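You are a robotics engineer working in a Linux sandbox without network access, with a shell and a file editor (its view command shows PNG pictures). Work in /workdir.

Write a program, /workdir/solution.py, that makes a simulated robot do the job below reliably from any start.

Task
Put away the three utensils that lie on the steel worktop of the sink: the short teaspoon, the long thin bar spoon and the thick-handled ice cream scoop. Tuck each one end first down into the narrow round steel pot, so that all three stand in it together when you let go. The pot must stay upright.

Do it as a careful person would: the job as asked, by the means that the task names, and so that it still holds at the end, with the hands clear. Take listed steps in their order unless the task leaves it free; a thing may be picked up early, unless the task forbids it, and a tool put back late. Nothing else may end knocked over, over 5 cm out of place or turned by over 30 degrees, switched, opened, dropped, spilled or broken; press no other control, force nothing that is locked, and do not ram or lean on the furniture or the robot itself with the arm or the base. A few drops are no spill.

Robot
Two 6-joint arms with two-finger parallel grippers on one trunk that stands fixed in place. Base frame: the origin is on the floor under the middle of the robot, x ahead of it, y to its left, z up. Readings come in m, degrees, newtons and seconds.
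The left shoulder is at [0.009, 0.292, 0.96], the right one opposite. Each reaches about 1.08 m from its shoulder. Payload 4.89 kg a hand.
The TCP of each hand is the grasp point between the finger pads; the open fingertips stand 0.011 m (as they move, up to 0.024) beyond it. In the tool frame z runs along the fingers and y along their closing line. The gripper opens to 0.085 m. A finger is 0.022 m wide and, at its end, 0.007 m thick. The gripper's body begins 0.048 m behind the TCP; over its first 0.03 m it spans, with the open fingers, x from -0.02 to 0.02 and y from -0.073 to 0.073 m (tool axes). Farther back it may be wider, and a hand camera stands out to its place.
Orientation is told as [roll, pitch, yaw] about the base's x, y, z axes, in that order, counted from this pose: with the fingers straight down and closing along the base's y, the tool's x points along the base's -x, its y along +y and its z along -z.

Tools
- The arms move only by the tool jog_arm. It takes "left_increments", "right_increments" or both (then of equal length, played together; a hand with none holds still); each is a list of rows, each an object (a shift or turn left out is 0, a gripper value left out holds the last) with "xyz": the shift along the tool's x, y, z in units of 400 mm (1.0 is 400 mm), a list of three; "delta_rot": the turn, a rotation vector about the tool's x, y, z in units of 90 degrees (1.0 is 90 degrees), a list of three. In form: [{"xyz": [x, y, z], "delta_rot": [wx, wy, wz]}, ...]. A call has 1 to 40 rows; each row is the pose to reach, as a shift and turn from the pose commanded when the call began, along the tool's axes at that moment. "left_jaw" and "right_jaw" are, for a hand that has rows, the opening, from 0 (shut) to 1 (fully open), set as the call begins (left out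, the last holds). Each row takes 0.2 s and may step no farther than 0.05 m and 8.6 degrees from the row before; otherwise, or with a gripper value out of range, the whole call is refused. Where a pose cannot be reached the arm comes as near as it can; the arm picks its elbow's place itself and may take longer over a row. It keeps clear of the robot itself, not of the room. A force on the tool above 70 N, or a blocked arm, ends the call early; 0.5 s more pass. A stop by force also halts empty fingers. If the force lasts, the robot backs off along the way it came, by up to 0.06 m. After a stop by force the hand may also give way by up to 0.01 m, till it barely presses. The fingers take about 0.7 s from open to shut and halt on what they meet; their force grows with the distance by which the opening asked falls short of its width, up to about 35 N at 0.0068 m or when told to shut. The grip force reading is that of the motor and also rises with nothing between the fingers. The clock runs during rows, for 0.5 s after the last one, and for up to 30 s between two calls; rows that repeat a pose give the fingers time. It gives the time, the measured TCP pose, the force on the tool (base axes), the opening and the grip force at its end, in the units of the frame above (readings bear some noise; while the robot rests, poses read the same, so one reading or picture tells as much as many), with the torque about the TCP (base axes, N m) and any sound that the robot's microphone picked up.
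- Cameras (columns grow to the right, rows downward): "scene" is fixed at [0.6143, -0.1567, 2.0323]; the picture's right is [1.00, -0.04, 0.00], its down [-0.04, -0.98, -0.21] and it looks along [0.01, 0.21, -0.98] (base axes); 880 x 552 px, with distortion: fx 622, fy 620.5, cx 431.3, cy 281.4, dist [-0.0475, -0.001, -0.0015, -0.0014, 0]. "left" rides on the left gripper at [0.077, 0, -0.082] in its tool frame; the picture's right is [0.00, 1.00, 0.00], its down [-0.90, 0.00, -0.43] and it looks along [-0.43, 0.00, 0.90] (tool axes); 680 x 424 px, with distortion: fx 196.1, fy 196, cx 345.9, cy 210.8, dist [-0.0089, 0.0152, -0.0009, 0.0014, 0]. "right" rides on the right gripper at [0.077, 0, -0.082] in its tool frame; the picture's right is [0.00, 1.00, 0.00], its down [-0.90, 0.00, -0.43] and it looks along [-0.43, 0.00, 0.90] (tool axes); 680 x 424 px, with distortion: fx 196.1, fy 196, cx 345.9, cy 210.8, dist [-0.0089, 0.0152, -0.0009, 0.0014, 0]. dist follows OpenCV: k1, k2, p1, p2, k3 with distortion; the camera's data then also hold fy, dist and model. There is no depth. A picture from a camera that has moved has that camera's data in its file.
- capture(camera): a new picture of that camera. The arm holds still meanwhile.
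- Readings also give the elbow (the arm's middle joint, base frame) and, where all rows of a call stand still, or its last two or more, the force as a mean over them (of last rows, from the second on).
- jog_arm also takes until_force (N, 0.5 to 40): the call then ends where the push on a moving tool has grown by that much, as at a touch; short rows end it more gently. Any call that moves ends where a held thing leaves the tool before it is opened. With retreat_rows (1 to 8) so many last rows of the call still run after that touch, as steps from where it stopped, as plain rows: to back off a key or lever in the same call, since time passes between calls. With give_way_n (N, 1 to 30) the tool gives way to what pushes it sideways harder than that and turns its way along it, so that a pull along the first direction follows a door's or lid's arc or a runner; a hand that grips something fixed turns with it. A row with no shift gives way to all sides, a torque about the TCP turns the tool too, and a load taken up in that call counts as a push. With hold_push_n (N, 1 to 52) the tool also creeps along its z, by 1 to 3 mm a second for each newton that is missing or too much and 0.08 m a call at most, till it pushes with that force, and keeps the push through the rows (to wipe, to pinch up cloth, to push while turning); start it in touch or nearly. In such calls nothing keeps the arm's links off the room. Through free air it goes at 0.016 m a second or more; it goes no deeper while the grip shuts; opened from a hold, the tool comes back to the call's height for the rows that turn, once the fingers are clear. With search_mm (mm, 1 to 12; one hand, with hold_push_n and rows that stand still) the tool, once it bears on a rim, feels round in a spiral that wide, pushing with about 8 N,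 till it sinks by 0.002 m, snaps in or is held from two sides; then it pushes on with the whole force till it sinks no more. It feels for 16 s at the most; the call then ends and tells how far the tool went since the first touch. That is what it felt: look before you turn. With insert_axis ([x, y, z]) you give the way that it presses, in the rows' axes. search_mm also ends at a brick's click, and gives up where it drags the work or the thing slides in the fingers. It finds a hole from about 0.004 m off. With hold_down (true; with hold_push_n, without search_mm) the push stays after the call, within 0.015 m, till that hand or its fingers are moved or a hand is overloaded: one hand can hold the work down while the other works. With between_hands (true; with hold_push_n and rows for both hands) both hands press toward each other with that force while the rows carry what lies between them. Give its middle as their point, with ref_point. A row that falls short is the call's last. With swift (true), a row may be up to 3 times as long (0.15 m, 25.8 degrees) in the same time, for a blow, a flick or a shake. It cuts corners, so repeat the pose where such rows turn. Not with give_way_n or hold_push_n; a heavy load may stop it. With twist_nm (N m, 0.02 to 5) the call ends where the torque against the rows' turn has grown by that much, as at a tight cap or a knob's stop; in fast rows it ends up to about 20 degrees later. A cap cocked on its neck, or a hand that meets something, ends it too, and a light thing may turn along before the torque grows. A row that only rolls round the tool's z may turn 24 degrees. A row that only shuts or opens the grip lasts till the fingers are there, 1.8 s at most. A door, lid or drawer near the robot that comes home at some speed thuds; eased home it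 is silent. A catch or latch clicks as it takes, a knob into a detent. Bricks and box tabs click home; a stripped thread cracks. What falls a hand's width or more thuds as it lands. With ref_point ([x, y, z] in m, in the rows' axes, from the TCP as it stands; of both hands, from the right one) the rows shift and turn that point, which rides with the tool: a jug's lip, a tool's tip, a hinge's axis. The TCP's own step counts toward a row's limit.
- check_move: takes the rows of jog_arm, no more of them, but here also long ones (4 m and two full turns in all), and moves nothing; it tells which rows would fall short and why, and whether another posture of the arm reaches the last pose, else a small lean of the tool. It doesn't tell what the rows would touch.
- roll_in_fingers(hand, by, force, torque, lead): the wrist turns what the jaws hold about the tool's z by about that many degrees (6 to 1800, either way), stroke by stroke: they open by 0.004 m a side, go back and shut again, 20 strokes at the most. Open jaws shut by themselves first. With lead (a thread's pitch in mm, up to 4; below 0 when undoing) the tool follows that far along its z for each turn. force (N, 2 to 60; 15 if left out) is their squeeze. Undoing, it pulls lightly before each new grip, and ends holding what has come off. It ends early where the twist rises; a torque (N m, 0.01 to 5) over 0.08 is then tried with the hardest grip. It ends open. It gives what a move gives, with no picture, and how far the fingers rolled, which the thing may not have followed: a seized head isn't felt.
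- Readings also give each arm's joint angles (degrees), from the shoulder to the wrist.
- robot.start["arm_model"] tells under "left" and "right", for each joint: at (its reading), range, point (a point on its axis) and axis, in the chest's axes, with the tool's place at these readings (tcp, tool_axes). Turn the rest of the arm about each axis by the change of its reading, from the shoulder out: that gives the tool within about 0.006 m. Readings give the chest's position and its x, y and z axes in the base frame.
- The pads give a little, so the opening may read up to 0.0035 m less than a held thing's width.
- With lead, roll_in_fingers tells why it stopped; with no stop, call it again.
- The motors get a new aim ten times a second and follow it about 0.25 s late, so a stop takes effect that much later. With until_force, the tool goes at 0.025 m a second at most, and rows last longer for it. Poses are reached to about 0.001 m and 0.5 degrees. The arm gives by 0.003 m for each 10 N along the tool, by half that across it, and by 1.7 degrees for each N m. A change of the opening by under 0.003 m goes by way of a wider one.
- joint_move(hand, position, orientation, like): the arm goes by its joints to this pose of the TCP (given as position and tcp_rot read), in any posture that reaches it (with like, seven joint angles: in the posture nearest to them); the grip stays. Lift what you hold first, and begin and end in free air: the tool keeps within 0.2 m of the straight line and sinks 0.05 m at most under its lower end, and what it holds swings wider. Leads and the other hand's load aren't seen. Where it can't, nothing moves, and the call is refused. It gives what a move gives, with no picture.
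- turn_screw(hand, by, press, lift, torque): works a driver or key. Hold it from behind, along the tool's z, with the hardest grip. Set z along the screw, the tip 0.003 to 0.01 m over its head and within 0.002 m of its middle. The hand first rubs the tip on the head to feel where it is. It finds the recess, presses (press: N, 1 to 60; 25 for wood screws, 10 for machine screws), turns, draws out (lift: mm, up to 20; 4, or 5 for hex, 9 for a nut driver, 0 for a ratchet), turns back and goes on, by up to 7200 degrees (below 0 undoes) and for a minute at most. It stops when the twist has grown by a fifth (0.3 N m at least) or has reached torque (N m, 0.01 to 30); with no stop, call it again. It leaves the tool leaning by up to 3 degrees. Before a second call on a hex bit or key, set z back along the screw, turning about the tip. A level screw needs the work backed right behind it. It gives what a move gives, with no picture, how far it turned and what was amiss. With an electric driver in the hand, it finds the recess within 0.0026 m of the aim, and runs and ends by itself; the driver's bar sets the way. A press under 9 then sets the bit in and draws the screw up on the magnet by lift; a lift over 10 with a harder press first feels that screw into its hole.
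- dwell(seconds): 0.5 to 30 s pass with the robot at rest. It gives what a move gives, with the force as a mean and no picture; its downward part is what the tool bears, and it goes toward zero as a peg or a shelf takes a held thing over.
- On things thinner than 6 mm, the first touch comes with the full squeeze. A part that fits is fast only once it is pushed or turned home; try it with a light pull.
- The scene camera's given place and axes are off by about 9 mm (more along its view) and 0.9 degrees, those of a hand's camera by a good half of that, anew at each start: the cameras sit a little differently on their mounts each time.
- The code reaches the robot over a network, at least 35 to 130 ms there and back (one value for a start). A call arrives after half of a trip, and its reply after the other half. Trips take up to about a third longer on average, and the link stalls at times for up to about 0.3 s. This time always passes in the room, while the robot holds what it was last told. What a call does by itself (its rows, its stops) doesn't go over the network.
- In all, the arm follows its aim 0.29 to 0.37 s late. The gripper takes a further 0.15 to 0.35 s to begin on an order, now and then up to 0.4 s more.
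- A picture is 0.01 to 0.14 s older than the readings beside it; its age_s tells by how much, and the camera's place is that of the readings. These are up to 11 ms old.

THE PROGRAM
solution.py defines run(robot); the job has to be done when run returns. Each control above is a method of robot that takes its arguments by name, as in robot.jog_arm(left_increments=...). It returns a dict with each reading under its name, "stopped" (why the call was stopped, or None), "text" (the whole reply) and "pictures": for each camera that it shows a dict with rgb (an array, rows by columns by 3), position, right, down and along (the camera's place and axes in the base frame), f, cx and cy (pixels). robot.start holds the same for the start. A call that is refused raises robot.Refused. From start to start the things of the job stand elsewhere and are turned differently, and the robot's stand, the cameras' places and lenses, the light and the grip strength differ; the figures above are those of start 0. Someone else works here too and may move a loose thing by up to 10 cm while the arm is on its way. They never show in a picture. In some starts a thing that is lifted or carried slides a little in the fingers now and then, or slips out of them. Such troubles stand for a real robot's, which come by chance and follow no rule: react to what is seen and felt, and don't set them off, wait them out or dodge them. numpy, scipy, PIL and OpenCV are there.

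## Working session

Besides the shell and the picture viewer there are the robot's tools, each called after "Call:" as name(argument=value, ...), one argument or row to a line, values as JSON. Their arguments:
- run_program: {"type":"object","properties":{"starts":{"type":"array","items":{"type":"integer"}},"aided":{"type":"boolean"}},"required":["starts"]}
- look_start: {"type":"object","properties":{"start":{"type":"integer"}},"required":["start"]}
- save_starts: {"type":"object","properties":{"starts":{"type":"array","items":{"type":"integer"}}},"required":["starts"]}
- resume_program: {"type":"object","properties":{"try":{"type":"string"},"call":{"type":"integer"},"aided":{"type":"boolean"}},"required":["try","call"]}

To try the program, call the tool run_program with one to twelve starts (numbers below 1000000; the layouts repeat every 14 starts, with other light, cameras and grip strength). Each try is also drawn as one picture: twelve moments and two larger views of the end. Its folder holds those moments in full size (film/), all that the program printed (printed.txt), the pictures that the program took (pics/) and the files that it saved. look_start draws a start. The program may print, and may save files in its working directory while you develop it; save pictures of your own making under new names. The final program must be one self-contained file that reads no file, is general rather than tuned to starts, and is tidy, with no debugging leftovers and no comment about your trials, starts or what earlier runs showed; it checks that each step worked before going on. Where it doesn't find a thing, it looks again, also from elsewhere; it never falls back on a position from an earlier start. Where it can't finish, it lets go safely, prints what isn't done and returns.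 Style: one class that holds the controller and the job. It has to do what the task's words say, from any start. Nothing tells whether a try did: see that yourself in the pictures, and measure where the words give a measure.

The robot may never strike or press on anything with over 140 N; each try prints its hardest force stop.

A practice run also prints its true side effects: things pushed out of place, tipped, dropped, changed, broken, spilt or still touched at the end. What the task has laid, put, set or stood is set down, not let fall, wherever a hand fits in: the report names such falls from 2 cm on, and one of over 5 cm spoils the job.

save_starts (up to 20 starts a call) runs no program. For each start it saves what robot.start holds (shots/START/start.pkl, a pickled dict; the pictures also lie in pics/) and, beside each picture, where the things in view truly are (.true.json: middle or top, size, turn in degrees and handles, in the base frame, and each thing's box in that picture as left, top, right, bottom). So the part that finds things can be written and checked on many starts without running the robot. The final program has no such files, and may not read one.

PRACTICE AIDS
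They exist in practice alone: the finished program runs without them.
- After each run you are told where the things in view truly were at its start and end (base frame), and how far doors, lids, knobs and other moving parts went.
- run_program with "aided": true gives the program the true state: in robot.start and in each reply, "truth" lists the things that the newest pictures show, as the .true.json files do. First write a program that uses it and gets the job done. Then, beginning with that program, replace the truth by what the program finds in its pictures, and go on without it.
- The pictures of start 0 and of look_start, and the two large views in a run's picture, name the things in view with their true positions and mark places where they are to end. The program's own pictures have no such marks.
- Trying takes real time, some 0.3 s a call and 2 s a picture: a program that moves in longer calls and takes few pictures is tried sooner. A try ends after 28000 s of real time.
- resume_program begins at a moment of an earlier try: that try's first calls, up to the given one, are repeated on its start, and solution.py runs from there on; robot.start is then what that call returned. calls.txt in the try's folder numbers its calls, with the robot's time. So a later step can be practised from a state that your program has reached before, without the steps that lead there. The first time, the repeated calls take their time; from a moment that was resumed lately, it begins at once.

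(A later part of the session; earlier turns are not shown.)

```bash
cd /workdir/dev; cat p3_arm.py
```

```text
# ---------------------------------------------------------------- arm and room
# Joints are in radians: swing, shoulder, elbow, wrist tilt, wrist swivel, wrist roll.

def read_arm(start, hand):
    model = start["arm_model"][hand]
    points = np.array(model["point"]) + start["chest position"]
    across, along = np.array(model["axis"][1]), np.array(model["axis"][6])
    limits = np.delete(model["range"], 2, 0) + [5.0, -5.0]
    limits[2, 0], limits[4] = 15, (25, 155)  # well away from a stretched elbow and a flat wrist
    return Record(side=1 if hand == "left" else -1, base=points[0], limits=limits * DEG,
                  offsets=(points[[1, 3, 5]] - points[0]) @ across,
                  upper=np.linalg.norm(np.cross(points[3] - points[1], across)),
                  fore=np.linalg.norm(np.cross(points[4] - points[3], across)),
                  wrist=np.linalg.norm(np.cross(points[6] - points[5], along)),
                  tool=abs((np.add(model["tcp"], start["chest position"]) - points[5]) @ along))


def joints_for(arm, T):
    """The joints, elbow up, that give these tool poses, and how far they are within their limits."""
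    x, z = T[..., :3, 0], T[..., :3, 2]
    hub = place(T) - arm.tool * z - arm.base
    swing = azimuth(hub) - np.arcsin(np.clip(arm.offsets[2] / np.hypot(hub[..., 0], hub[..., 1]), -1, 1))
    out = heading(swing)
    across = np.cross(EZ, out)
    link = unit(np.cross(z, across))
    wrist = hub - arm.wrist * link
    ahead, up = dot(wrist, out), wrist[..., 2]
    elbow = np.arccos(np.clip((ahead ** 2 + up ** 2 - arm.upper ** 2 - arm.fore ** 2)
                              / (2 * arm.upper * arm.fore), -1, 1))
    shoulder = np.arctan2(ahead, up) - np.arctan2(arm.fore * np.sin(elbow), arm.upper + arm.fore * np.cos(elbow))
    q = np.stack([-arm.side * swing, shoulder, elbow, shoulder + elbow + np.arctan2(link[..., 2], dot(link, out)),
                  np.arccos(np.clip(-arm.side * dot(z, across), -1, 1)),
                  arm.side * np.arctan2(dot(np.cross(link, x), z), -dot(link, x))], -1)
    return q, np.minimum(q - arm.limits[:, 0], arm.limits[:, 1] - q).min(-1)


def posture(arm, q):
    """The tool poses at these joints, with the centres and radii of balls that cover the arm."""
    swing, shoulder, elbow, tilt, swivel, roll = (q[..., i, None] for i in range(6))
    out = heading(-arm.side * swing[..., 0])
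    across = np.cross(EZ, out)
    bend = arm.base + arm.upper * (np.sin(shoulder) * out + np.cos(shoulder) * EZ)
    wrist = bend + arm.fore * (np.sin(shoulder + elbow) * out + np.cos(shoulder + elbow) * EZ)
    link = np.cos(tilt - shoulder - elbow) * out + np.sin(tilt - shoulder - elbow) * EZ
    z = np.sin(swivel) * np.cross(across, link) - arm.side * np.cos(swivel) * across
    x = arm.side * np.sin(roll) * np.cross(z, link) - np.cos(roll) * link
    knuckle = wrist + arm.offsets[2] * across
    hub = knuckle + arm.wrist * link
    balls = [(arm.base + t * (bend - arm.base) + arm.offsets[0] * across, 0.07) for t in (0.5, 0.75, 1)]
    balls += [(bend + t * (wrist - bend) + arm.offsets[1] * across, 0.055) for t in np.linspace(0, 1, 7)]
    balls += [(point, 0.05) for point in ((wrist + knuckle) / 2, knuckle - 0.025 * link, (knuckle + hub) / 2,
                                          hub - 0.025 * z, hub + 0.03 * z)]
    return (pose(hub + arm.tool * z, axes_from(x, z)), np.stack([ball[0] for ball in balls], -2),
            np.array([ball[1] for ball in balls]))


def fingertips(gap):
    """How far the fingertips stand beyond the TCP; they swing on links as they close."""
    return np.sqrt(0.057 ** 2 - (gap / 2 - 0.0055) ** 2) - 0.0328


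def hand_balls(gap):
    """Balls (x, y, z, radius) in the tool frame that cover the finger pads, and the rest of the hand."""
    tip, half = fingertips(gap), gap / 2
    pads = [(x, side * (half + 0.005), tip - back, 0.006)
            for x in (-0.006, 0.006) for side in (-1, 1) for back in (0.006, 0.017, 0.028)]
    body = [(0, side * y, z, radius) for side in (-1, 1)
            for y, z, radius in ((half + 0.008, tip - 0.048, 0.018), (0.033 + 0.4 * half, -0.045, 0.02),
                                 (0.052, -0.07, 0.022))]
    body += [(0, 0, -0.08, 0.036), (0, 0, -0.12, 0.043), (0, 0, -0.165, 0.043),
             (0.082, 0, -0.092, 0.032), (0.055, 0, -0.12, 0.026)]
    return np.array(pads), np.array(body)


def arm_balls(arm, T, gap):
    """The centres and radii of balls that cover an arm with its hand at the tool pose T."""
    _, centres, radii = posture(arm, joints_for(arm, T)[0])
    balls = np.vstack(hand_balls(gap))
    return np.vstack([centres, carry(T, balls[:, :3])]), np.r_[radii, balls[:, 3]]


def distances(points, room):
    """From each point to the nearest obstacle other than the worktop."""
    def past(side, above):
        return np.where((side > 0) & (above > 0), np.hypot(side, above), np.maximum(side, above))

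    nearest = BACK_WALL - points[..., 0]
    for centre, radius, top in room.posts:
        nearest = np.minimum(nearest, past(flat_distance(points, centre) - radius, points[..., 2] - top))
    if room.pot is not None:
        wall = np.abs(flat_distance(points, room.pot) - (POT_RADIUS + POT_BORE) / 2) - (POT_RADIUS - POT_BORE) / 2
        nearest = np.minimum(nearest, past(wall, points[..., 2] - WORKTOP - POT_HEIGHT))
    flat = points.reshape(-1, 3).astype(np.float32)
    for centres, radii in room.balls:
        middle = centres.mean(0)
        near = np.linalg.norm(flat - middle, axis=1) < (np.linalg.norm(centres - middle, axis=1) + radii).max() + 0.12
        gaps = np.full(len(flat), np.inf)
        gaps[near] = (cdist(flat[near], centres) - radii).min(1)
        nearest = np.minimum(nearest, gaps.reshape(nearest.shape))
    return nearest


def clearance(points, radii, room, worktop=True):
    """The least free space around balls (..., n, 3)."""
    free = distances(points, room)
    return ((np.minimum(free, points[..., 2] - WORKTOP) if worktop else free) - radii).min(-1)


def free_space(arm, T, gap, room, load=None, low=False):
    """The room to spare for an arm, its hand and its load at these tool poses, and its joints' slack.

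    The load is given as balls in the tool frame. With low, the fingers may come down to the worktop.
    """
    q, slack = joints_for(arm, T)
    _, centres, radii = posture(arm, q)
    pads, body = hand_balls(gap)
    free = [clearance(centres, radii + 0.012, room), clearance(carry(T, body[:, :3]), body[:, 3] + 0.002, room),
            clearance(carry(T, pads[:, :3]), pads[:, 3], room, not low)]
    if load:
        free.append(clearance(carry(T, load[0]), load[1], room))
    return np.min(free, 0), slack


def lack(value, wanted, scale):
    """A cost for falling short of what is wanted."""
    return (np.maximum(wanted - value, 0) / scale) ** 2


def joint_travel(arm, T0, T1):
    return np.abs(joints_for(arm, T0)[0] - joints_for(arm, T1)[0]) @ [1, 1, 0.7, 0.5, 0.5, 0.35]


def lowest_corner(T, gap):
    """The height of the fingertips' lowest corner."""
    up = T[..., 2, :]
    return (up[..., 3] + fingertips(gap) * up[..., 2]
            - 0.009 * np.abs(up[..., 0]) - (gap / 2 + 0.005) * np.abs(up[..., 1]))


def hold_on(grip, tilt, roll, flipped):
    """A way to hold a lying utensil: the tool's pose in its frame, the fingers just off the worktop.

    The fingers point toward the handle's end by tilt; the camera is on that side unless flipped.
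    """
    x, height, width = grip
    axes = (turned(roll * DEG * EX) @ turned(tilt * DEG * EY))[:3, :3] @ FINGERS_DOWN
    tool = pose((x, 0, height), axes * [-1, -1, 1] if flipped else axes)
    lowest = min(lowest_corner(tool, width), lowest_corner(tool, width + PLAY))
    tool = tool @ pose((0.0006 - lowest) / axes[2, 2] * EZ)
    return Record(tool=tool, width=width, kind=(x, tilt, flipped), cost=(tilt / 35) ** 2 + abs(roll) / 8,
                  deep=(tool @ pose(fingertips(width) * EZ))[2, 3] < 0.7 * height)


def holds_for_pot(thing):
    return [hold_on(*way) for way in itertools.product(thing.grips, thing.tilts, thing.rolls, (False, True))]


def holds_for_shifting(thing):
    """Leaning fingers reach farther, but pass over what lies low."""
    tilts, rolls = (0, -8, 8, -18, 18, -28, 28, -38, 38), (0, -6, 6, -14, 14, -24, 24)
    ways = itertools.product(thing.grips + thing.other_grips, tilts, rolls, (False, True))
    return [hold for hold in itertools.starmap(hold_on, ways) if hold.deep]


def grasp_cost(arm, T, width, room):
    """The cost of coming down to these tool poses at the worktop and leaving them; infinite if it can't be done."""
    way = np.stack([T, T @ pose(-0.03 * EZ), T @ pose(-0.07 * EZ), pose(0.04 * EZ) @ T])
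    free, slack = (v.min(0) for v in free_space(arm, way, width + PLAY, room, low=True))
    return np.where((free > 0) & (slack > 0), lack(free, 0.015, 0.008) + lack(slack, 15 * DEG, 12 * DEG), np.inf)


def way_into_pot(thing, pot, v):
    """Poses (7, n) of a utensil that keeps its lean on the way from the pot's floor up over its mouth.

    v holds (x, y) from the pot's axis of the foot, of the stem at the rim and of the foot where it
    enters, then the heading that the utensil faces and the share of its sink that is used.
    """
    heights = (POT_FLOOR + thing.radii[0] + thing.sink * np.clip(v[:, 7], 0, 1), POT_HEIGHT, POT_HEIGHT + thing.radii[0])
    foot, stem, entry = (pot + np.insert(v[:, 2 * i:2 * i + 2], 2, z, 1) for i, z in enumerate(heights))
    feet = [foot + share * (entry - foot) for share in np.linspace(0, 1, 5)] + [entry + z * EZ for z in (0.015, 0.04)]
    return standing(thing, np.stack(feet), stem - foot, heading(v[:, 6]))


def plan_insertion(arm, thing, grasp, width, room, guess=None):
    """The best way into the pot for a utensil that has the tool at the pose grasp in its frame.

    It has room to spare. The long ones end much as they will lean by themselves, both to one side.
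    The short one ends where it can sink to the floor, even if it first swings under the fingers.
    """
    wall = Record(posts=[], pot=room.pot, balls=[])
    rest = Record(posts=room.posts, pot=None, balls=room.balls)
    padded = Record(posts=room.posts, pot=room.pot, balls=[(centres, radii + 0.004) for centres, radii in room.balls])
    gaps = np.array([0.003, 0.004, 0.005, 0.007, 0.011, 0.011, 0.011])[:, None]
    swings = np.array([0, 0, 0.001, 0.003, 0.005, 0.005, 0.005])[:, None, None]
    floor = WORKTOP + POT_FLOOR + thing.radii[0]

    def judge_utensil(way):
        balls, tool = carry(way, thing.balls), way[0] @ grasp
        feet = balls[:, :, 0]
        outmost = np.maximum(*(flat_distance(feet + side * swings * tool[:, :3, 2], room.pot) for side in (-1, 1)))
        to_wall = np.minimum(clearance(balls, thing.radii, wall, False), POT_BORE - thing.radii[0] - outmost)
        to_rest = clearance(balls, thing.radii, rest, False)
        cost = (lack(to_wall, gaps, 0.003).max(0) + lack(to_rest, gaps + 0.002, 0.003).max(0)
                + 100 * ((to_wall.min(0) < 0) | (to_rest.min(0) < -0.004)))
        if thing.sink:
            return cost + ((feet[0, :, 2] - floor) / 0.025) ** 2 + judge_drop(feet[0]) + judge_drop(place(tool))
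        lean = (way[0] @ thing.spine)[:, :2, 0]
        return cost + 5 * (0.55 - np.linalg.norm(lean, axis=1)) + lack(unit(lean) @ room.lean[:2], 0.9, 0.8)

    def judge_drop(top):
        column = top[:, None] - np.outer(np.linspace(0, 1, 8), EZ) * (top[:, 2] - floor)[:, None, None]
        return (lack(clearance(column, thing.radii[0], rest, False), 0.006, 0.004)
                + lack(POT_BORE - thing.radii[0] - flat_distance(top, room.pot), 0.003, 0.003))

    def judge_arm(way):
        tools = way[[0, 1, 2, 4, 6]] @ grasp
        leaving = tools[0] @ pose(np.outer((0, -0.03, -0.06), EZ))[:, None]
        stages = (tools, width), (tools[:1], (width + thing.release) / 2), (leaving, thing.release)
        free, slack = np.hstack([free_space(arm, T, gap, padded) for T, gap in stages]).min(1)
        cost = lack(free, 0.007, 0.003) + lack(slack, 15 * DEG, 8 * DEG) + lack(tools[0, :, 0, 2], 0.2, 0.4)
        return cost + 100 * ((free < 0.001) | (slack < 0))

    def judge(v):
        way = way_into_pot(thing, room.pot, v)
        return judge_utensil(way) + judge_arm(way)

    starts = [guess]
    if guess is None:
        rng, count = np.random.default_rng(0), 2500
        foot, stem, entry = (heading(rng.uniform(0, 7, count))[:, :2] * rng.uniform(0.1, 1, (count, 1)) ** 0.3
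                             * (POT_BORE - thing.radii[0] - 0.003) for _ in range(3))
        tries = np.column_stack([foot, stem, (foot + stem + entry) / 3, rng.uniform(0, 7, count), np.full(count, 0.85)])
        tries = tries[np.argsort(judge_utensil(way_into_pot(thing, room.pot, tries)))[:250]]
        tries = (tries[:, None] + np.outer(np.arange(0, 360, 20) * DEG, np.eye(8)[6])).reshape(-1, 8)
        tries = tries[joints_for(arm, way_into_pot(thing, room.pot, tries)[0] @ grasp)[1] > 0][:1200]
        starts = tries[np.argsort(judge(tries))[:4]] if len(tries) else []
    ends = [climb(lambda v: -judge(v), start, [0.004] * 6 + [0.2, 0.08], 7, 100) for start in starts]
    cost, values = min(((judge(end[None])[0], end) for end in ends), key=lambda end: end[0], default=(np.inf, None))
    return Record(cost=cost if cost < 100 else np.inf, values=values)


def viewpoints(arm, target):
    """Tool poses from which the hand's camera has target in the free middle of its view."""
    yaw, lean, swerve, distance = grid(np.arange(0, 360, 40) * DEG, np.array([0, 20, 35, 48, 60]) * DEG,
                                       np.arange(-120, 121, 24) * DEG, (0.18, 0.22, 0.27, 0.33, 0.4)).T
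    z = np.sin(lean)[:, None] * heading(azimuth(target - arm.base) + swerve) - np.cos(lean)[:, None] * EZ
    axes = axes_from(np.cross(heading(yaw + swerve), z), z)
    return pose(target, axes) @ pose(-np.outer(distance, unit(EZ - 0.15 * EX)) - HAND_CAMERA)


def stride(T, step):
    """The running length of a series of poses, in steps of this many metres or the like in degrees."""
    shift = np.linalg.norm(np.diff(place(T), axis=0), axis=-1) / step
    turn = Rotation.from_matrix(np.swapaxes(T[:-1, :3, :3], 1, 2) @ T[1:, :3, :3]).magnitude() / DEG
    return np.r_[0, np.cumsum(np.maximum(shift, turn / min(7, 200 * step + 1)) + 1e-6)]


def rows_along(way, step):
    """Poses on a way (a function of shares from 0 to 1), a step apart and closer near its two ends."""
    shares = np.linspace(0, 1, 40)
    lengths = stride(way(shares), step)
    count = int(np.ceil(lengths[-1] + min(lengths[-1], 2.0)))
    pace = np.minimum(1, np.minimum(np.arange(1, count + 1), np.arange(count, 0, -1)) / 3)
    return way(np.interp(np.cumsum(pace) / pace.sum() * lengths[-1], lengths, shares))


def straight(T0, T1):
    turn = Rotation.from_matrix(T0[:3, :3].T @ T1[:3, :3]).as_rotvec()
    return lambda shares: pose(place(T0) + np.outer(shares, place(T1) - place(T0)),
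                               T0[:3, :3] @ turned(np.outer(shares, turn))[:, :3, :3])


def swung(arm, T0, T1, point):
    """The way on which the tool turns as the joints have it while a point of its frame goes straight."""
    ends = np.stack([T0, T1])
    (q0, q1), (p0, p1) = joints_for(arm, ends)[0], carry(ends, point[None])[:, 0]
    return lambda shares: pose(p0 + np.outer(shares, p1 - p0),
                               posture(arm, q0 + np.outer(shares, q1 - q0))[0][:, :3, :3]) @ pose(-point)


def parked(arm):
    return pose((0.38, 0.45 * arm.side, 1.25), FINGERS_DOWN)


def plan_route(arm, start, goal, gap, room, load, known):
    """The legs of a short way between two tool poses that keeps well clear of everything, or None.

    It may pass through the known poses, besides some above and behind its two ends.
    """
    point = load[0].mean(0) if load else np.zeros(3)
    stops = [start, goal, parked(arm), *known]
    for T in (start, goal):
        inward = unit((arm.base - place(T)) * [1, 1, 0])
        stops += [pose(up * EZ + back * inward) @ T for up, back in ((0.05, 0), (0.13, 0.03), (0.25, 0.1), (0.06, 0.15))]
        stops.append(T @ pose(-0.08 * EZ))
    at_stops = free_space(arm, np.stack(stops), gap, room, load)[0]
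    needed = np.r_[np.minimum(at_stops[:2] - 0.003, 0.008), np.full(len(stops) - 2, 0.008)]
    costs = np.zeros((len(stops), len(stops)))
    for i, j in itertools.combinations(range(len(stops)), 2):
        way = swung(arm, stops[i], stops[j], point)
        T = way(np.linspace(0, 1, 3 + int(stride(way(np.linspace(0, 1, 6)), 0.015)[-1])))
        free, slack = free_space(arm, T, gap, room, load)
        smooth = np.abs(np.diff(joints_for(arm, T)[0], axis=0)).max() < 25 * DEG
        if smooth and slack.min() > -4 * DEG and free.min() > min(needed[i], needed[j]):
            risk = lack(free, 0.05, 0.015) + (lack(carry(T, point[None])[:, 0, 0], 0.72, 0.04) if load else 0)
            costs[i, j] = 4 + stride(T, 0.015)[-1] * (1 + risk.mean())
    before = shortest_path(costs, directed=False, indices=0, return_predecessors=True)[1]
    legs, last = [], 1
    while before[last] >= 0:
        legs.insert(0, swung(arm, stops[before[last]], stops[last], point))
        last = before[last]
    return legs or None
```

```bash
cd /workdir/dev; sed -n 1,340p p4_job.py
```

```text
# ---------------------------------------------------------------- the job

SURE, LIKELY, FAINT = 0.6, 0.45, 0.36  # scores of a fit
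CLOSE, NEAR, ROUGH = 0.007, 0.015, 0.035  # how far off a place may be; the scene camera gives a rough one
SWAY = 0.12  # how far a load may have swung unseen in the fingers, in radians


class Job:
    """Controls the robot and does the job.

    A step that does not work raises RuntimeError, or LookupError where a thing is nowhere to be seen.
    Each thing is known as an item whose state is missing, lying, held or standing; its pose is
    given in the base frame, but in the tool frame while held and from the pot's foot while standing.
    """

    def __init__(self, robot):
        self.robot, self.now = robot, robot.start
        self.arms = {hand: read_arm(robot.start, hand) for hand in HANDS}
        self.mounts = {hand: camera_mount(make_view(robot.start["pictures"][hand]), self.tool(hand)) for hand in HANDS}
        self.items = [Record(shape=thing, state="missing", pose=None, error=np.inf, shown=False, score=0,
                             failed_places=[], tried_holds=[]) for thing in (POT, *UTENSILS)]
        self.pot, *self.utensils = self.items
        self.load = None
        self.trail = {hand: [] for hand in HANDS}  # tool poses that the hands have come through
        self.pot_views, self.pot_checked = [], False  # since the pot was last touched
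        self.snags = []  # places in the pot where the load's foot has caught
        self.supported = []  # places where things have been seen on the worktop
        self.spots = grid(np.arange(0.6, 1.25, 0.01), np.arange(-0.6, 0.8, 0.01), [WORKTOP])[None]
        self.orange = np.zeros(self.spots.shape[:2])
        self.rng = np.random.default_rng(0)

    # ------------------------------------------------------------ what is known

    def tool(self, hand):
        turn = Rotation.from_euler("xyz", self.now[f"{hand}_tcp_rot"], degrees=True).as_matrix()
        return pose(self.now[f"{hand}_position"], turn @ FINGERS_DOWN)

    def gap(self, hand):
        return float(np.clip(self.now[f"{hand}_finger_gap"], 0, FULL_GAP))

    def body(self, hand):
        return arm_balls(self.arms[hand], self.tool(hand), self.gap(hand))

    def free_hands(self):
        return [OTHER[self.load.hand]] if self.load else HANDS

    def where(self, item):
        if item.state == "held":
            return self.tool(item.hand) @ item.pose
        return self.pot.pose @ item.pose if item.state == "standing" else item.pose

    def foot(self, item):
        return carry(self.where(item), item.shape.ends)[0]

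    def contents(self):
        return [item for item in self.utensils if item.state == "standing"]

    def load_balls(self, hand, sway):
        if hand in self.free_hands():
            return None
        centres = carry(self.load.pose, self.load.shape.balls)
        return centres, self.load.shape.radii + sway * np.linalg.norm(centres, axis=1)

    def room(self, hand=None, without=None):
        """What a hand has to keep clear of, or either hand with the other one out of the way.

        What is only roughly known is taken larger.
        """
        leans = [item.pose[:3, 0] * [1, 1, 0] for item in self.contents()]
        room = Record(posts=[TAP_ZONE], pot=None, balls=[self.body(OTHER[hand])] if hand else [],
                      lean=unit(sum(leans, 0.01 * EX)))
        if self.orange.max() > 1:
            room.posts.append((self.spots[0, self.orange.argmax()], BOTTLE_RADIUS, WORKTOP + BOTTLE_HEIGHT))
        for item in self.items:
            if item.pose is None or item is without or (item is self.load and hand == item.hand):
                continue
            error = max(item.error, self.pot.error) if item.state == "standing" else item.error
            doubt = np.clip(error - CLOSE, 0, ROUGH)
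            if item is not self.pot:
                room.balls.append((carry(self.where(item), item.shape.balls), item.shape.radii + doubt))
                continue
            room.pot = place(item.pose)
            if doubt:
                room.posts.append((room.pot, POT_RADIUS + doubt, WORKTOP + POT_HEIGHT))
        return room

    def pot_touched(self):
        self.pot_views, self.pot_checked, self.pot.error = [], False, max(self.pot.error, 2 * CLOSE)
        for item in self.contents():
            item.shown = False

    # ------------------------------------------------------------ moving

    def send(self, hand, poses, gap=None, touch=None):
        """Runs a hand through the poses. With touch, it stops at that force and tells if it did."""
        poses = np.concatenate([poses, poses[-1:]])
        while len(poses):
            count = min(40, np.searchsorted(stride(poses, 1.0), 22))
            steps, goal, poses = np.linalg.inv(self.tool(hand)) @ poses[:count], poses[count - 1], poses[count:]
            turns = Rotation.from_matrix(steps[:, :3, :3]).as_rotvec() / (90 * DEG)
            order = {f"{hand}_increments": [{"xyz": shift.tolist(), "delta_rot": turn.tolist()}
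                                            for shift, turn in zip(place(steps) / 0.4, turns)]}
            if gap is not None:
                order[f"{hand}_jaw"] = min(1.0, gap / FULL_GAP)
            if touch:
                order["until_force"] = touch
            self.now = self.robot.jog_arm(**order)
            stopped = self.now["stopped"] or ""
            if self.load and (self.gap(self.load.hand) < 0.4 * self.load.width or "left the tool" in stopped):
                self.lose_load()
            if touch and "as much as was asked" in stopped:
                return True
            if stopped or np.linalg.norm(place(self.tool(hand)) - place(goal)) > 0.012:
                raise RuntimeError(f"the {hand} hand did not get there: {stopped or 'it fell short'}")
        return False

    def shift(self, hand, goal, step=0.015, **options):
        return self.send(hand, rows_along(straight(self.tool(hand), goal), step), **options)

    def set_fingers(self, hand, gap):
        self.now = self.robot.jog_arm(**{f"{hand}_increments": [{}], f"{hand}_jaw": min(1.0, gap / FULL_GAP)})

    def route(self, hand, goal, gap=None, sway=SWAY):
        """A free way to a tool pose; if there is no plain one, by where the hand has been and by random places."""
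        task = self.arms[hand], self.tool(hand), goal, gap or self.gap(hand), self.room(hand), self.load_balls(hand, sway)
        detours = [pose(self.rng.uniform([-0.2, -0.2, 0], 0.2)) @ T for T in 6 * task[1:3]]
        return plan_route(*task, []) or plan_route(*task, self.trail[hand][-6:] + detours)

    def follow(self, hand, legs, gap=None):
        if not legs:
            raise RuntimeError(f"no free way for the {hand} hand")
        self.trail[hand] += [leg(np.zeros(1))[0] for leg in legs]
        step = 0.038 if hand in self.free_hands() else 0.028
        self.send(hand, np.concatenate([rows_along(leg, step) for leg in legs]), gap)

    def travel(self, hand, goal, gap=None, sway=SWAY):
        self.follow(hand, self.route(hand, goal, gap, sway), gap)

    def is_parked(self, hand):
        return np.linalg.norm(place(self.tool(hand)) - place(parked(self.arms[hand]))) < 0.02

    def park(self, hand):
        if hand in self.free_hands() and not self.is_parked(hand):
            self.travel(hand, parked(self.arms[hand]))

    # ------------------------------------------------------------ seeing

    def view(self, camera, picture=None):
        view = make_view(picture or self.robot.capture(camera=camera)["pictures"][camera])
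        view.error = ROUGH if camera == "scene" else 0
        for hand in HANDS:
            if hand == camera:
                view.pose = self.tool(hand) @ self.mounts[hand]
                cover_fingers(view, self.tool(hand), self.gap(hand))
            else:
                cover(view, *self.body(hand))
        self.orange += orange_votes(view, self.spots)
        return view

    def apart(self, view, item):
        """The view with the other things covered, so that they are not taken for this one."""
        view = Record(**{**vars(view), "clear": view.clear.copy()})
        for other in self.items:
            if other is item or other.state == "missing" or not (other.shown or other.error < NEAR):
                continue
            if other is self.pot and item.state in ("held", "standing"):
                cover(view, place(other.pose) + POT_RADIUS * heading(np.linspace(0, 7, 99)) + POT_HEIGHT * EZ, 0.001)
            elif not (item is self.pot and other.state == "lying"):
                cover(view, carry(self.where(other), other.shape.balls), other.shape.radii)
        return view

    def aligned(self, view):
        """A view of the pot, shifted so that it shows the pot just where that is known to be."""
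        pot = place(self.pot.pose)
        return Record(**{**vars(view), "pose": pose(pot - view.pot_shown) @ view.pose, "pot": pot})

    def note(self, view, item, fits, anywhere):
        """Takes the best fit of a thing on the worktop, if it is closer than what is known or shows it elsewhere.

        A new place counts as rough until a second view agrees.
        """
        best, item.shown = 0, False
        for found in fits:
            sight = place(view.pose) - place(found.pose)
            error = view.error or 0.012 * (sight @ sight) / sight[2]
            ends = carry(found.pose, item.shape.ends)
            agrees = item.state == "lying" and (flat_distance(ends, carry(item.pose, item.shape.ends)).max()
                                                < 1.5 * (error + item.error))
            score = found.score - 0.06 * sum(flat_distance(ends, failed).max() < NEAR for failed in item.failed_places)
            needed = FAINT if agrees and item.error < NEAR else LIKELY if agrees or anywhere else np.inf
            if score > needed and score + 0.15 * agrees > best:
                best, item.shown = score + 0.15 * agrees, True
                taken = found.pose, found.score, agrees, error if agrees else max(error, 1.5 * NEAR)
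        if not item.shown:
            return
        T, item.score, agrees, error = taken
        if item is self.pot:
            view.pot_shown = place(T)
            if not agrees:
                self.pot_touched()
        if not agrees or error < 1.3 * item.error:
            item.state, item.pose, item.error = "lying", T, error

    def track(self, view, item, spot=None):
        """Looks for a thing on the worktop where it was last seen and, if need be, round about there or spot."""
        clear, fits, anywhere = self.apart(view, item), [], spot is not None
        if (item.state == "lying" and match(clear, item.shape, item.pose[None])[1][0] @ item.shape.weights > 0.45
                and np.linalg.norm(place(item.pose) - place(view.pose)) < 0.6):
            fits.append(fit_lying(clear, item.shape, item.pose))
        if (fits or anywhere) and (item.error > NEAR or anywhere and not (fits and fits[0].score > SURE)):
            fits += search(clear, item.shape, spot if anywhere else place(item.pose), (0.14, 0.14))
        self.note(view, item, fits, anywhere)

    def observe(self, hand, sought=None, spot=None):
        """Takes a picture with a hand's camera and brings up to date all that it shows."""
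        view = self.view(hand)
        for item in self.items:
            if item.state == "lying" and item is not sought:
                self.track(view, item)
        if sought:
            self.track(view, sought, spot)
        if sought is self.pot and self.pot.shown and not self.pot_checked:
            self.pot_views.append(view)
        return view

    def track_standing(self, item):
        views = [self.apart(self.aligned(view), item) for view in self.pot_views]
        found = fit_standing(views, item.shape, self.where(item), place(self.pot.pose))
        item.shown = found.score > item.shape.shows_at
        if item.shown:
            item.pose, item.error = np.linalg.inv(self.pot.pose) @ found.pose, 0

    def track_load(self):
        """Sees from the side where the pot is, and from both hands how the load sits in the fingers."""
        item, tool = self.load, self.tool(self.load.hand)
        side, item.shown = self.observe(OTHER[item.hand]), False
        if self.pot.shown:
            views = [self.apart(view, item) for view in (self.aligned(side), self.view(item.hand))]
            found = fit_held(views, item.shape, tool @ item.taken, tool, item.width)
            item.shown = found.score > 0.3
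            if item.shown:
                item.pose = np.linalg.inv(tool) @ found.pose

    def go_to_see(self, target, earlier, tools=None):
        """Brings a free hand to where it has a good view of target, away from earlier camera places.

        Given the tool poses of the load's way into the pot, it watches that from the side and leaves it free.
        Returns the hand, or None if neither can go.
        """
        choices = []
        for hand in self.free_hands():
            arm, room = self.arms[hand], self.room(hand if self.load else None)
            T = viewpoints(arm, target)
            eyes = place(T @ pose(HAND_CAMERA))
            sight, distance = unit(target - eyes), np.linalg.norm(target - eyes, axis=1)
            in_the_way = distances(target + np.linspace(0.25, 0.9, 8)[:, None, None] * (eyes - target), room).min(0)
            cost = (8 * distance + lack(in_the_way, 0.025, 0.02) + 0.4 * joint_travel(arm, self.tool(hand), T)
                    + (not self.is_parked(OTHER[hand])) + 0.3 * self.rng.random(len(T)))
            if tools is None:
                cost += lack(-sight[:, 2], 0.9, 0.15)
                room.balls += [fall_zone(item.shape, room.pot) for item in self.contents() if item.error > NEAR]
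            else:
                swing = unit(np.cross(tools[0, :3, 1], EZ))
                cost += ((sight[:, 2] + 0.7) / 0.12) ** 2 + ((np.abs(sight @ swing) - 0.25) / 0.2) ** 2 + 6 * distance
                room.balls += [arm_balls(self.arms[OTHER[hand]], tool, self.load.shape.release) for tool in tools[[0, -1]]]
                room.balls.append(fall_zone(self.load.shape, room.pot))
            for before in earlier:
                cost += lack(np.linalg.norm(eyes - before, axis=1), 0.15, 0.07)
            free, slack = free_space(arm, T, FULL_GAP, room)
            cost += lack(free, 0.055, 0.02) + np.where((free < 0.02) | (slack < 3 * DEG), np.inf, 0)
            choices += [(cost[i], hand, T[i], eyes[i]) for i in np.argsort(cost)[:5] if cost[i] < np.inf]
        for _, hand, T, eye in sorted(choices, key=lambda choice: choice[0]):
            self.park(OTHER[hand])
            if legs := self.route(hand, T, FULL_GAP):
                earlier.append(eye)
                self.follow(hand, legs, FULL_GAP)
                return hand
        return None

    def look_at(self, item, spot, earlier):
        if hand := self.go_to_see(spot + (POT_HEIGHT if item is self.pot else 0.01) * EZ, earlier):
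            self.observe(hand, item, spot)

    def candidates(self, view, item):
        """Where on the whole worktop the view suggests that a thing is, the likeliest first."""
        return search(self.apart(view, item), item.shape, WORK_CENTRE, WORK_REACH, 10)

    def places_to_search(self, item):
        if item.pose is not None:
            yield place(item.pose) * [1, 1, 0] + WORKTOP * EZ
        for hand in HANDS:
            self.park(hand)
        tried = []
        for found in self.candidates(self.view("scene"), item):
            if len(tried) < 3 and all(flat_distance(place(found.pose), spot) > 0.05 for spot in tried):
                tried.append(place(found.pose))
                yield tried[-1]
        yield from WORK_CENTRE + grid((-0.1, 0.12), (0, -0.24, 0.24), [0])

    def find(self, item, error, reach=None):
        """Looks until a thing's place is known to within error; reach limits the number of places tried."""
        earlier, places = [], itertools.islice(self.places_to_search(item), reach)
        for _ in range(14):
            if item.state == "lying" and item.error <= error:
                return
            spot = place(item.pose) if earlier and item.shown else next(places, None)
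            if spot is None:
                break
            self.look_at(item, spot, earlier)
        item.state, item.error = "missing", np.inf
        raise LookupError(f"the {item.shape.name} was not found")

    def take_stock(self):
        """Notes what the first pictures show."""
        pictures = self.robot.start["pictures"]
        for hand in HANDS:
            self.view(hand, pictures[hand])
        view = self.view("scene", pictures["scene"])
        for item in self.items:
            self.note(view, item, self.candidates(view, item), True)
        self.supported = [place(item.pose) for item in self.items if item.shown]

    def check_pot(self):
        """Looks until the pot's place is known closely and what should stand in it has been seen there."""
        if self.load:
            self.stand_back()
        self.find(self.pot, CLOSE)
        earlier = [place(view.pose) for view in self.pot_views]
        for _ in range(4):
            if all(item.shown for item in self.contents()):
                break
            self.look_at(self.pot, place(self.pot.pose), earlier)
            if len(self.pot_views) > 1:
                for item in self.contents():
                    self.track_standing(item)
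        for item in self.contents():
            self.seek_outside(item)
            item.error = min(item.error, NEAR)
        self.pot_checked = bool(self.pot_views)
```

```bash
cd /workdir/dev; sed -n 341,700p p4_job.py; cat tail.py
```

```text
    def seek_outside(self, item):
        """Looks whether a utensil that was left in the pot lies on the worktop after all.

        If it shows neither in the pot nor outside, the others hide it.
        """
        stray = Record(**{**vars(item), "state": "missing", "pose": laid_flat(self.where(item))})
        for view in self.pot_views[:2]:
            self.note(view, stray, [found for found in self.candidates(view, stray) if found.score > SURE], True)
        if stray.state == "lying" or not item.shown:
            stray.error = ROUGH
            with suppress(LookupError):
                self.find(stray, NEAR, 1 if item.shown else 4)
                if stray.score > SURE + 0.08 * item.shown:
                    vars(item).update(vars(stray))

    # ------------------------------------------------------------ picking up and laying down

    def holds_that_fit(self, item):
        """The hands and holds with which a utensil could go into the pot, and a cost of each."""
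        room, costs, fitting = self.room(without=item), {}, []
        for hand, hold in itertools.product(HANDS, holds_for_pot(item.shape)):
            if (hand, hold.kind) not in costs:
                costs[hand, hold.kind] = plan_insertion(self.arms[hand], item.shape, hold.tool, hold.width, room).cost
            fitting.append((costs[hand, hold.kind] + hold.cost, hand, hold))
        if min(costs.values()) == np.inf:
            self.pot_touched()
            raise RuntimeError(f"no way into the pot for the {item.shape.name}")
        return [choice for choice in fitting if choice[0] < np.inf]

    def any_holds(self, item):
        return [(hold.cost, hand, hold) for hand, hold in itertools.product(HANDS, holds_for_shifting(item.shape))]

    def hold_costs(self, item, choices, poses, later=False):
        """The cost of picking a utensil up by each of the choices from each of the poses.

        With later, those that go in before it are taken to lean out of the pot, whichever way.
        """
        room = self.room(without=item)
        for other in itertools.takewhile(lambda other: later and other is not item, self.utensils):
            if other.state != "standing":
                room.balls.append(fall_zone(other.shape, room.pot))
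        return np.array([cost + item.tried_holds.count((hand, hold.kind))
                         + grasp_cost(self.arms[hand], poses @ hold.tool, hold.width, room)
                         for cost, hand, hold in choices])

    def resting_places(self, item):
        """Free poses for a utensil within the part of the worktop that is known to bear things, and a cost of each."""
        low, high = (limit(self.supported + [place(self.pot.pose)], 0) for limit in (np.min, np.max))
        poses = lying(*self.rng.uniform([low[0], low[1], 0], [high[0] + 0.1, high[1], 2 * np.pi], (2500, 3)).T)
        balls = carry(poses, item.shape.balls)
        free = clearance(balls, item.shape.radii, self.room(without=item), False)
        inside = np.min([balls[..., 0] - low[0] - 0.03, balls[..., 1] - low[1], high[1] - balls[..., 1]], (0, 2))
        cost = lack(free, 0.06, 0.02) + lack(inside, 0.04, 0.025) + 5 * flat_distance(place(poses), place(self.where(item)))
        best = [i for i in np.argsort(cost)[:500] if free[i] > 0.01]
        return poses[best], cost[best]

    def move_aside(self, item, choices, worth):
        """Moves a utensil to where it lies well for one of the choices, if that costs less than worth."""
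        poses, onward = self.resting_places(item)
        onward += self.hold_costs(item, choices, poses, later=True).min(0)
        others = self.any_holds(item)
        here = self.hold_costs(item, others, item.pose[None])[:, 0]
        best = np.argsort(here)[:20]
        totals = here[best] + (self.hold_costs(item, [others[i] for i in best], poses) + onward).min(1)
        if totals.min() < worth:
            self.pick_up(item, *others[best[totals.argmin()]][1:])
            self.lay_down(poses, onward)
        return totals.min() < worth

    def fetch(self, item):
        """Picks a utensil up for the pot or, if it lies badly for that, moves it to where it lies well."""
        self.find(item, NEAR)
        choices = self.holds_that_fit(item)
        direct, detour = self.hold_costs(item, choices, item.pose[None])[:, 0], 6
        if (direct.min() > min(choice[0] for choice in choices) + detour
                and self.move_aside(item, choices, direct.min() - detour)):
            return
        if direct.min() == np.inf:
            item.error = ROUGH
            raise RuntimeError(f"the {item.shape.name} cannot be got at")
        self.pick_up(item, *choices[direct.argmin()][1:])

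    def pick_up(self, item, hand, hold):
        item.tried_holds.append((hand, hold.kind))
        self.park(OTHER[hand])
        opening = hold.width + PLAY
        self.travel(hand, item.pose @ hold.tool @ pose(-0.07 * EZ), opening + 0.02)
        for back in (0.07, 0.03):
            before = item.pose
            self.observe(hand, item, place(item.pose))
            grasp = item.pose @ hold.tool
            if not item.shown:
                item.state, item.error = "missing", np.inf
                raise RuntimeError(f"the {item.shape.name} is not where it was")
            if (flat_distance(place(grasp), place(before @ hold.tool)) > back / 3 or item.error > NEAR
                    or grasp_cost(self.arms[hand], grasp, hold.width, self.room(hand, item)) == np.inf):
                raise RuntimeError(f"the {item.shape.name} lies otherwise than planned for")
            if back > 0.03:
                self.shift(hand, grasp @ pose(-0.03 * EZ), gap=opening)
        if not (self.reach_worktop(hand, grasp, opening) and self.close_on(item, hand, hold)):
            self.set_fingers(hand, opening)
            self.shift(hand, grasp @ pose(-0.06 * EZ))
            item.failed_places.append(carry(item.pose, item.shape.ends))
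            item.state, item.error = "missing", np.inf
            raise RuntimeError(f"the fingers did not get the {item.shape.name}")
        self.shift(hand, pose(0.04 * EZ) @ self.tool(hand), 0.01)

    def reach_worktop(self, hand, grasp, opening):
        """Feels for the worktop with the open fingers and stops just off it; tells if nothing was in the way."""
        depth = (lowest_corner(grasp, opening) - WORKTOP + 0.002) / -grasp[2, 2]
        if (self.shift(hand, grasp @ pose(-0.012 * EZ), 0.005, touch=3)
                or self.shift(hand, grasp @ pose(depth * EZ), 0.002, touch=3)):
            height = lowest_corner(self.tool(hand), opening) - WORKTOP
            if height > 0.004:
                return False
            grasp = pose(height * EZ) @ grasp
        for _ in range(3):
            self.shift(hand, grasp, 0.003)
            if abs(self.tool(hand)[2, 3] - grasp[2, 3]) < 0.0005:
                break
        return True

    def close_on(self, item, hand, hold):
        """Shuts the fingers and makes the utensil the load, if they hold it at the place that was meant."""
        self.set_fingers(hand, 0)
        if abs(self.gap(hand) - hold.width) > 0.0015 + 0.15 * hold.width:
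            return False
        item.pose = item.taken = np.linalg.inv(self.tool(hand)) @ laid_flat(self.tool(hand) @ np.linalg.inv(hold.tool))
        item.state, item.error, item.hand, item.width, item.balks = "held", 0, hand, self.gap(hand), 0
        self.load = item
        return True

    def unload(self, in_pot):
        """Notes that the load is out of the hand, in the pot or on the worktop, and returns it."""
        item, self.load, self.snags = self.load, None, []
        T, height = self.where(item), self.foot(item)[2] - WORKTOP - POT_FLOOR - item.shape.radii[0]
        item.error, item.shown = ROUGH, False
        if in_pot:
            item.state, item.pose = "standing", np.linalg.inv(self.pot.pose) @ pose(-height * EZ) @ T
            self.pot_touched()
        else:
            item.state, item.pose = "lying", laid_flat(T)
        return item

    def lose_load(self):
        foot = self.foot(self.load)
        if max(foot[2], self.tool(self.load.hand)[2, 3]) > WORKTOP + POT_HEIGHT:
            self.pot_touched()
        item = self.unload(flat_distance(foot, place(self.pot.pose)) < POT_RADIUS + 0.01 and foot[2] > WORKTOP + 0.003
                           and self.where(self.load)[2, 0] > 0.7)
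        if item.state == "lying":
            item.state, item.error = "missing", np.inf
        self.set_fingers(item.hand, item.width + PLAY)
        raise RuntimeError(f"the {item.shape.name} slipped out")

    def lay_down(self, poses, costs):
        """Lays the load on the worktop at the best of these poses."""
        item, hand = self.load, self.load.hand
        self.park(OTHER[hand])
        arm, tools = self.arms[hand], poses @ np.linalg.inv(item.taken)
        costs = costs + grasp_cost(arm, tools, item.width, self.room(hand)) + 0.3 * joint_travel(arm, self.tool(hand), tools)
        for goal in tools[np.argsort(costs)[:min(8, np.isfinite(costs).sum())]]:
            if legs := self.route(hand, pose(0.045 * EZ) @ goal):
                break
        else:
            raise RuntimeError(f"no place to lay the {item.shape.name} down")
        self.follow(hand, legs)
        if not self.shift(hand, pose(0.008 * EZ) @ goal, 0.005, touch=3):
            self.shift(hand, pose(-0.003 * EZ) @ goal, 0.002, touch=3)
        item.pose = item.taken
        self.unload(False).error = 0.01
        self.set_fingers(hand, item.width + PLAY)
        self.shift(hand, self.tool(hand) @ pose(-0.06 * EZ), 0.008)

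    # ------------------------------------------------------------ into the pot

    def plan_way_in(self, guess=None):
        """The load's way into the pot, near to guess if that will do, with its tool poses from the floor up."""
        item, room = self.load, self.room(self.load.hand)
        room.balls += [(room.pot + snag[None], np.array([0.004])) for snag in self.snags]
        grasp = np.linalg.inv(item.pose)
        plan = plan_insertion(self.arms[item.hand], item.shape, grasp, item.width, room, guess)
        if plan.cost == np.inf:
            if guess is not None:
                return self.plan_way_in()
            raise RuntimeError(f"no way into the pot for the {item.shape.name} as it is held")
        way = way_into_pot(item.shape, room.pot, plan.values[None])[:, 0]
        plan.tools, plan.feet = way @ grasp, carry(way, item.shape.ends)[:, 0] - room.pot
        return plan

    def wait_near(self, tool, reach, room):
        """Brings the load to within reach of a tool pose, where it has room even if it has swung in the fingers."""
        hand, across = self.load.hand, np.linspace(-1, 1, 9)
        shares = grid(across, across, across[4:])
        T, load = pose(reach * shares) @ tool, self.load_balls(hand, SWAY)
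        free, slack = free_space(self.arms[hand], T, self.load.width, room, load)
        cost = (lack(free, 0.02, 0.005) + lack(slack, 5 * DEG, 2 * DEG) + 4 * np.linalg.norm(shares, axis=1)
                + lack(carry(T, load[0])[..., 0].mean(1), 0.68, 0.04))
        self.travel(hand, T[cost.argmin()])

    def stand_back(self):
        """Takes the load out of the way of a view into the pot."""
        hand = self.load.hand
        room = self.room(hand)
        room.posts.append((room.pot, 0.1, np.inf))
        self.wait_near(self.tool(hand), 0.2, room)

    def line_up(self, plan):
        """Brings the load's foot just over the mouth while the free hand watches, and returns the plan from there."""
        item, earlier = self.load, []
        item.shown = False
        for _ in range(7):
            if not item.shown:
                mouth = place(self.pot.pose) + (POT_HEIGHT + 0.025) * EZ
                if len(earlier) == 3 or not self.go_to_see(mouth, earlier, plan.tools):
                    break
            self.track_load()
            if item.shown:
                miss = self.foot(item) - place(self.pot.pose) - plan.feet[-2]
                if np.linalg.norm(miss) < 0.006:
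                    plan.tools = pose(place(self.tool(item.hand)) - miss - place(plan.tools[-2])) @ plan.tools
                    return plan
                plan = self.plan_way_in(plan.values)
                self.travel(item.hand, plan.tools[-2], sway=0)
        self.pot_touched()
        raise RuntimeError(f"the {item.shape.name} was not seen in line with the pot")

    def stand_in_pot(self):
        item, hand = self.load, self.load.hand
        item.balks += 1
        self.park(OTHER[hand])
        plan = self.plan_way_in()
        self.wait_near(plan.tools[-1], 0.08, self.room(hand))
        plan = self.line_up(plan)
        entry, end = plan.tools[4], plan.tools[0]
        if item.shape.sink == 0:
            end = pose(-0.004 * EZ) @ end
        self.shift(hand, plan.tools[-2])
        met = (self.shift(hand, entry, 0.004, touch=2.5) or self.shift(hand, straight(end, entry)([0.1])[0], 0.003, touch=2.5)
               or self.shift(hand, end, 0.0015, touch=2.5))
        if met and self.foot(item)[2] - WORKTOP > min(plan.feet[0, 2] + 0.012 * item.balks + 0.005, 0.05):
            self.snags.append(self.foot(item) - place(self.pot.pose) - 0.005 * EZ)
            self.pot_touched()
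            if self.tool(hand)[2, 3] < entry[2, 3]:
                self.shift(hand, entry, 0.005)
            self.shift(hand, plan.tools[-1], 0.008)
            raise RuntimeError(f"the {item.shape.name} caught on the way in")
        self.unload(True)
        for gap in np.linspace(item.width, item.shape.release, 7 if item.shape.sink else 2)[1:]:
            self.set_fingers(hand, gap)
        self.shift(hand, self.tool(hand) @ pose(-0.06 * EZ), 0.008)

    # ------------------------------------------------------------ the whole

    def keep_accessible(self, item):
        """A step toward having a utensil where the others cannot shut it in; tells when there is no more to do."""
        if self.load:
            self.lay_down(*self.resting_places(self.load))
        self.find(item, ROUGH)
        if self.hold_costs(item, self.any_holds(item), item.pose[None], later=True).min() < 3:
            return True
        self.find(item, NEAR)
        return not self.move_aside(item, self.holds_that_fit(item), np.inf)

    def put_away(self, item):
        """A step toward having a utensil stand in the pot; tells when it does."""
        if item.state == "standing":
            return True
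        if not self.load:
            self.fetch(item)
        elif self.load is item and item.balks < 3:
            self.stand_in_pot()
        else:
            self.lay_down(*self.resting_places(self.load))
        return False

    def persist(self, step, item, limit):
        """Repeats a step until it is through, a thing cannot be found or the same trouble keeps coming back."""
        troubles = []
        for _ in range(limit):
            try:
                if not self.pot_checked:
                    self.check_pot()
                elif step(item):
                    return
            except (LookupError, RuntimeError, self.robot.Refused) as trouble:
                print(trouble)
                troubles.append(str(trouble))
                if isinstance(trouble, LookupError) or troubles.count(str(trouble)) > 4:
                    return

    def finish(self):
        """Lays down what is still in a hand, takes the hands away and tells what is not done."""
        for _ in range(4):
            try:
                if self.load:
                    self.lay_down(*self.resting_places(self.load))
                for hand in sorted(HANDS, key=lambda _: self.rng.random()):
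                    self.park(hand)
                break
            except (RuntimeError, self.robot.Refused) as trouble:
                print(trouble)
        for item in self.utensils:
            if item.state != "standing":
                print(f"Not done: the {item.shape.name} is not in the pot.")
            elif not (item.shown and self.pot_checked):
                print(f"Not confirmed: the {item.shape.name} was let go in the pot, but could not be seen there.")

    def run(self):
        self.take_stock()
        for item in self.utensils[1:]:
            self.persist(self.keep_accessible, item, 6)
        for item in 2 * self.utensils:
            self.persist(self.put_away, item, 24)
        self.finish()


def run(robot):
    Job(robot).run()


# ================= development tail (not part of the final program)
import pickle, time, traceback
np.set_printoptions(precision=4, suppress=True, linewidth=220)
_S = Record(truth={}, n=0, m=0, job=None, scores=[], log=True)
_H = {'p': .05, 't': .007, 'i': .013, 'b': .0035}

def _truth(r, merge=False):
    t = r.get('truth')
    if t:
        t = t['things'] if isinstance(t, dict) else t
        _S.truth = {**(_S.truth if merge else {}), **{th['name']: th for th in t}}
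        if 'steel spoon pot' in _S.truth: _S.truth['pot'] = _S.truth['steel spoon pot']
    return r

class _Robot:
    def __init__(s, r): s.r = r; s.start = r.start; s.Refused = r.Refused; s.calls = 0; s.moved = True; _truth(r.start)
    def jog_arm(s, **k):
        s.calls += 1; s.moved = True
        r = s.r.jog_arm(**k); h = 'left' if 'left_increments' in k else 'right'
        odd = r['stopped'] and 'as much as was asked' not in r['stopped']
        if odd or r.get('sound') or (r['stopped'] and k.get('until_force') != 3):
            print(f"    [{s.calls}] t={r['time']} {h} rows {len(k[h+'_increments'])} pos {r[h+'_position']} F {r[h+'_force']} gap {r[h+'_finger_gap']} :: {(r['stopped'] or '')[:110 if odd else 30]} {r.get('sound') or ''}")
        return r
    def capture(s, camera):
        s.calls += 1
        r = _truth(s.r.capture(camera=camera), not s.moved); _S.pic = r['pictures'][camera]; _S.cam = camera; s.moved = False
        return r

def _state(job):
    return dict(items={v.shape.name: {a: b for a, b in vars(v).items() if a != 'shape'} for v in job.items}, hand=None,
                load=job.load.shape.name if job.load else None, mounts=dict(job.mounts), checked=job.pot_checked,
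                now={k: v for k, v in job.now.items() if k not in ('pictures', 'truth', 'arm_model')})

def _off(k, T, th):
    """error of the centre (mm) and of the axis (deg)"""
    c = carry(T, np.array([[0, 0, _H[k[0]]]]))[0]; s = f"d{np.round((c - th['centre']) * 1000).astype(int).tolist()}".replace(' ', '')
    if k != 'pot' and th.get('handles'):
        a = unit(np.subtract(th['centre'], th['handles'][0])); s += f" a{np.degrees(np.arccos(np.clip(a @ T[:3, 0], -1, 1))):.0f}"
    return s

def _report(job):
    out = []
    for it in job.items:
        k = it.shape.name
        if it.pose is None or not it.shown: continue
        T = job.where(it); s = f"{k[0]}:{it.state[0]}"
        if _S.truth.get(k): s += ' ' + _off(k, T, _S.truth[k])
        if it.state == 'lying': s += f" e{it.error * 1000:.0f}"
        if it.state == 'standing': s += f" az{np.degrees(azimuth(T[:3, 0])):.0f} el{np.degrees(np.arcsin(T[2, 0])):.0f}"
        out.append(s)
    return ' | '.join(out)

def _wrap(name, before=None, after=None):
    f = getattr(Job, name)
    def g(self, *a, **k):
        if before: before(self, *a, **k)
        r = f(self, *a, **k)
        if after: after(self, r, *a, **k)
        return r
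    setattr(Job, name, g)

def _png(im): return cv2.imencode('.png', np.asarray(im))[1]
def _pre_obs(self, *a, **k): _S.before = pickle.dumps(_state(self)); _S.scores = []
def _post_obs(self, r, hand, sought=None, spot=None):
    if _S.log:
        pickle.dump(dict(pic={**_S.pic, 'rgb': _png(_S.pic['rgb'])}, cam=_S.cam, truth=_S.truth, before=pickle.loads(_S.before), after=_state(self),
                         sought=sought.shape.name if sought else None, spot=spot), open(f'obs{_S.n:03d}.pkl', 'wb'))
    print(f"  obs{_S.n:03d} [{self.robot.calls}] t={self.now['time']} {hand} {_report(self)}  {' '.join(_S.scores)}"); _S.n += 1
_wrap('observe', _pre_obs, _post_obs)
_wrap('note', lambda self, v, it, fits, anywhere: fits and _S.scores.append(f"{it.shape.name[0]}{fits[0].score:.2f}" + (f"/{max(f.score for f in fits[1:]):.2f}" if len(fits) > 1 else '')))
def _logged(name):
    f = globals()[name]
    def g(views, thing, *a):
        r = f(views, thing, *a); th = _S.truth.get(thing.name)
        vs = [{**{k: getattr(v, k) for k in ('pose', 'focal', 'centre', 'dist', 'pot')}, 'rgb': _png(v.rgb), 'clear': _png(v.clear.astype(np.uint8))} for v in views]
        if _S.log: pickle.dump(dict(kind=name, views=vs, name=thing.name, args=a, result=vars(r), truth=_S.truth), open(f'fit{_S.m:03d}.pkl', 'wb'))
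        extra = str(np.round(r.values * [1000, 1000, 1000, 57.3, 57.3, 57.3]).astype(int).tolist()) + (' taken ' + _off(thing.name, a[0], th) if th else '') if name == 'fit_held' else ''
        print(f"    fit{_S.m:03d} {name[4:]} {thing.name[:3]} {r.score:.2f} {np.round(r.scores, 2).tolist()} {_off(thing.name, r.pose, th) if th else ''} {extra}"); _S.m += 1
        return r
    globals()[name] = g
_logged('fit_held'); _logged('fit_standing')
_wrap('take_stock', None, lambda self, r: print('ready', _report(self), _S.scores[-4:]))
_wrap('pick_up', lambda self, it, hand, hold: print('PICK', it.shape.name, hand, hold.kind, f'cost {hold.cost:.1f} t={self.now["time"]}'), lambda self, r, it, *a: print('  width', it.width))
_wrap('check_pot', None, lambda self, r: print('CHECKED', _report(self), 'truth pot', _S.truth.get('pot', {}).get('centre')))
_wrap('lay_down', lambda self, *a: print('LAY DOWN'))
_wrap('unload', lambda self, s: print('UNLOAD in pot' if s else 'UNLOAD', f'[{self.robot.calls}] foot', np.round((self.foot(self.load) - place(self.pot.pose)) * 1000)))
def _post_plan(self, plan, *a):
    al = (plan.tools[0] @ self.load.pose @ self.load.shape.spine)[:3, 0]; z = plan.tools[0][:3, 2]
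    print(f"  plan cost {plan.cost:.1f} lean {np.degrees(np.arccos(al[2])):.0f} dir {np.degrees(azimuth(al)):.0f} tool az {np.degrees(azimuth(z)):.0f} el {np.degrees(np.arcsin(-z[2])):.0f} v {np.round(plan.values[:6] * 1000).astype(int).tolist()} foot z {plan.feet[0, 2]:.3f}")
_wrap('plan_way_in', None, _post_plan)

def run(robot):
    t0 = time.process_time()
    job = Job(_Robot(robot))
    try: job.run()
    except Exception: print(traceback.format_exc())
    print('END t', job.now['time'], 'cpu', round(time.process_time() - t0), {v.shape.name: v.state for v in job.items})
```

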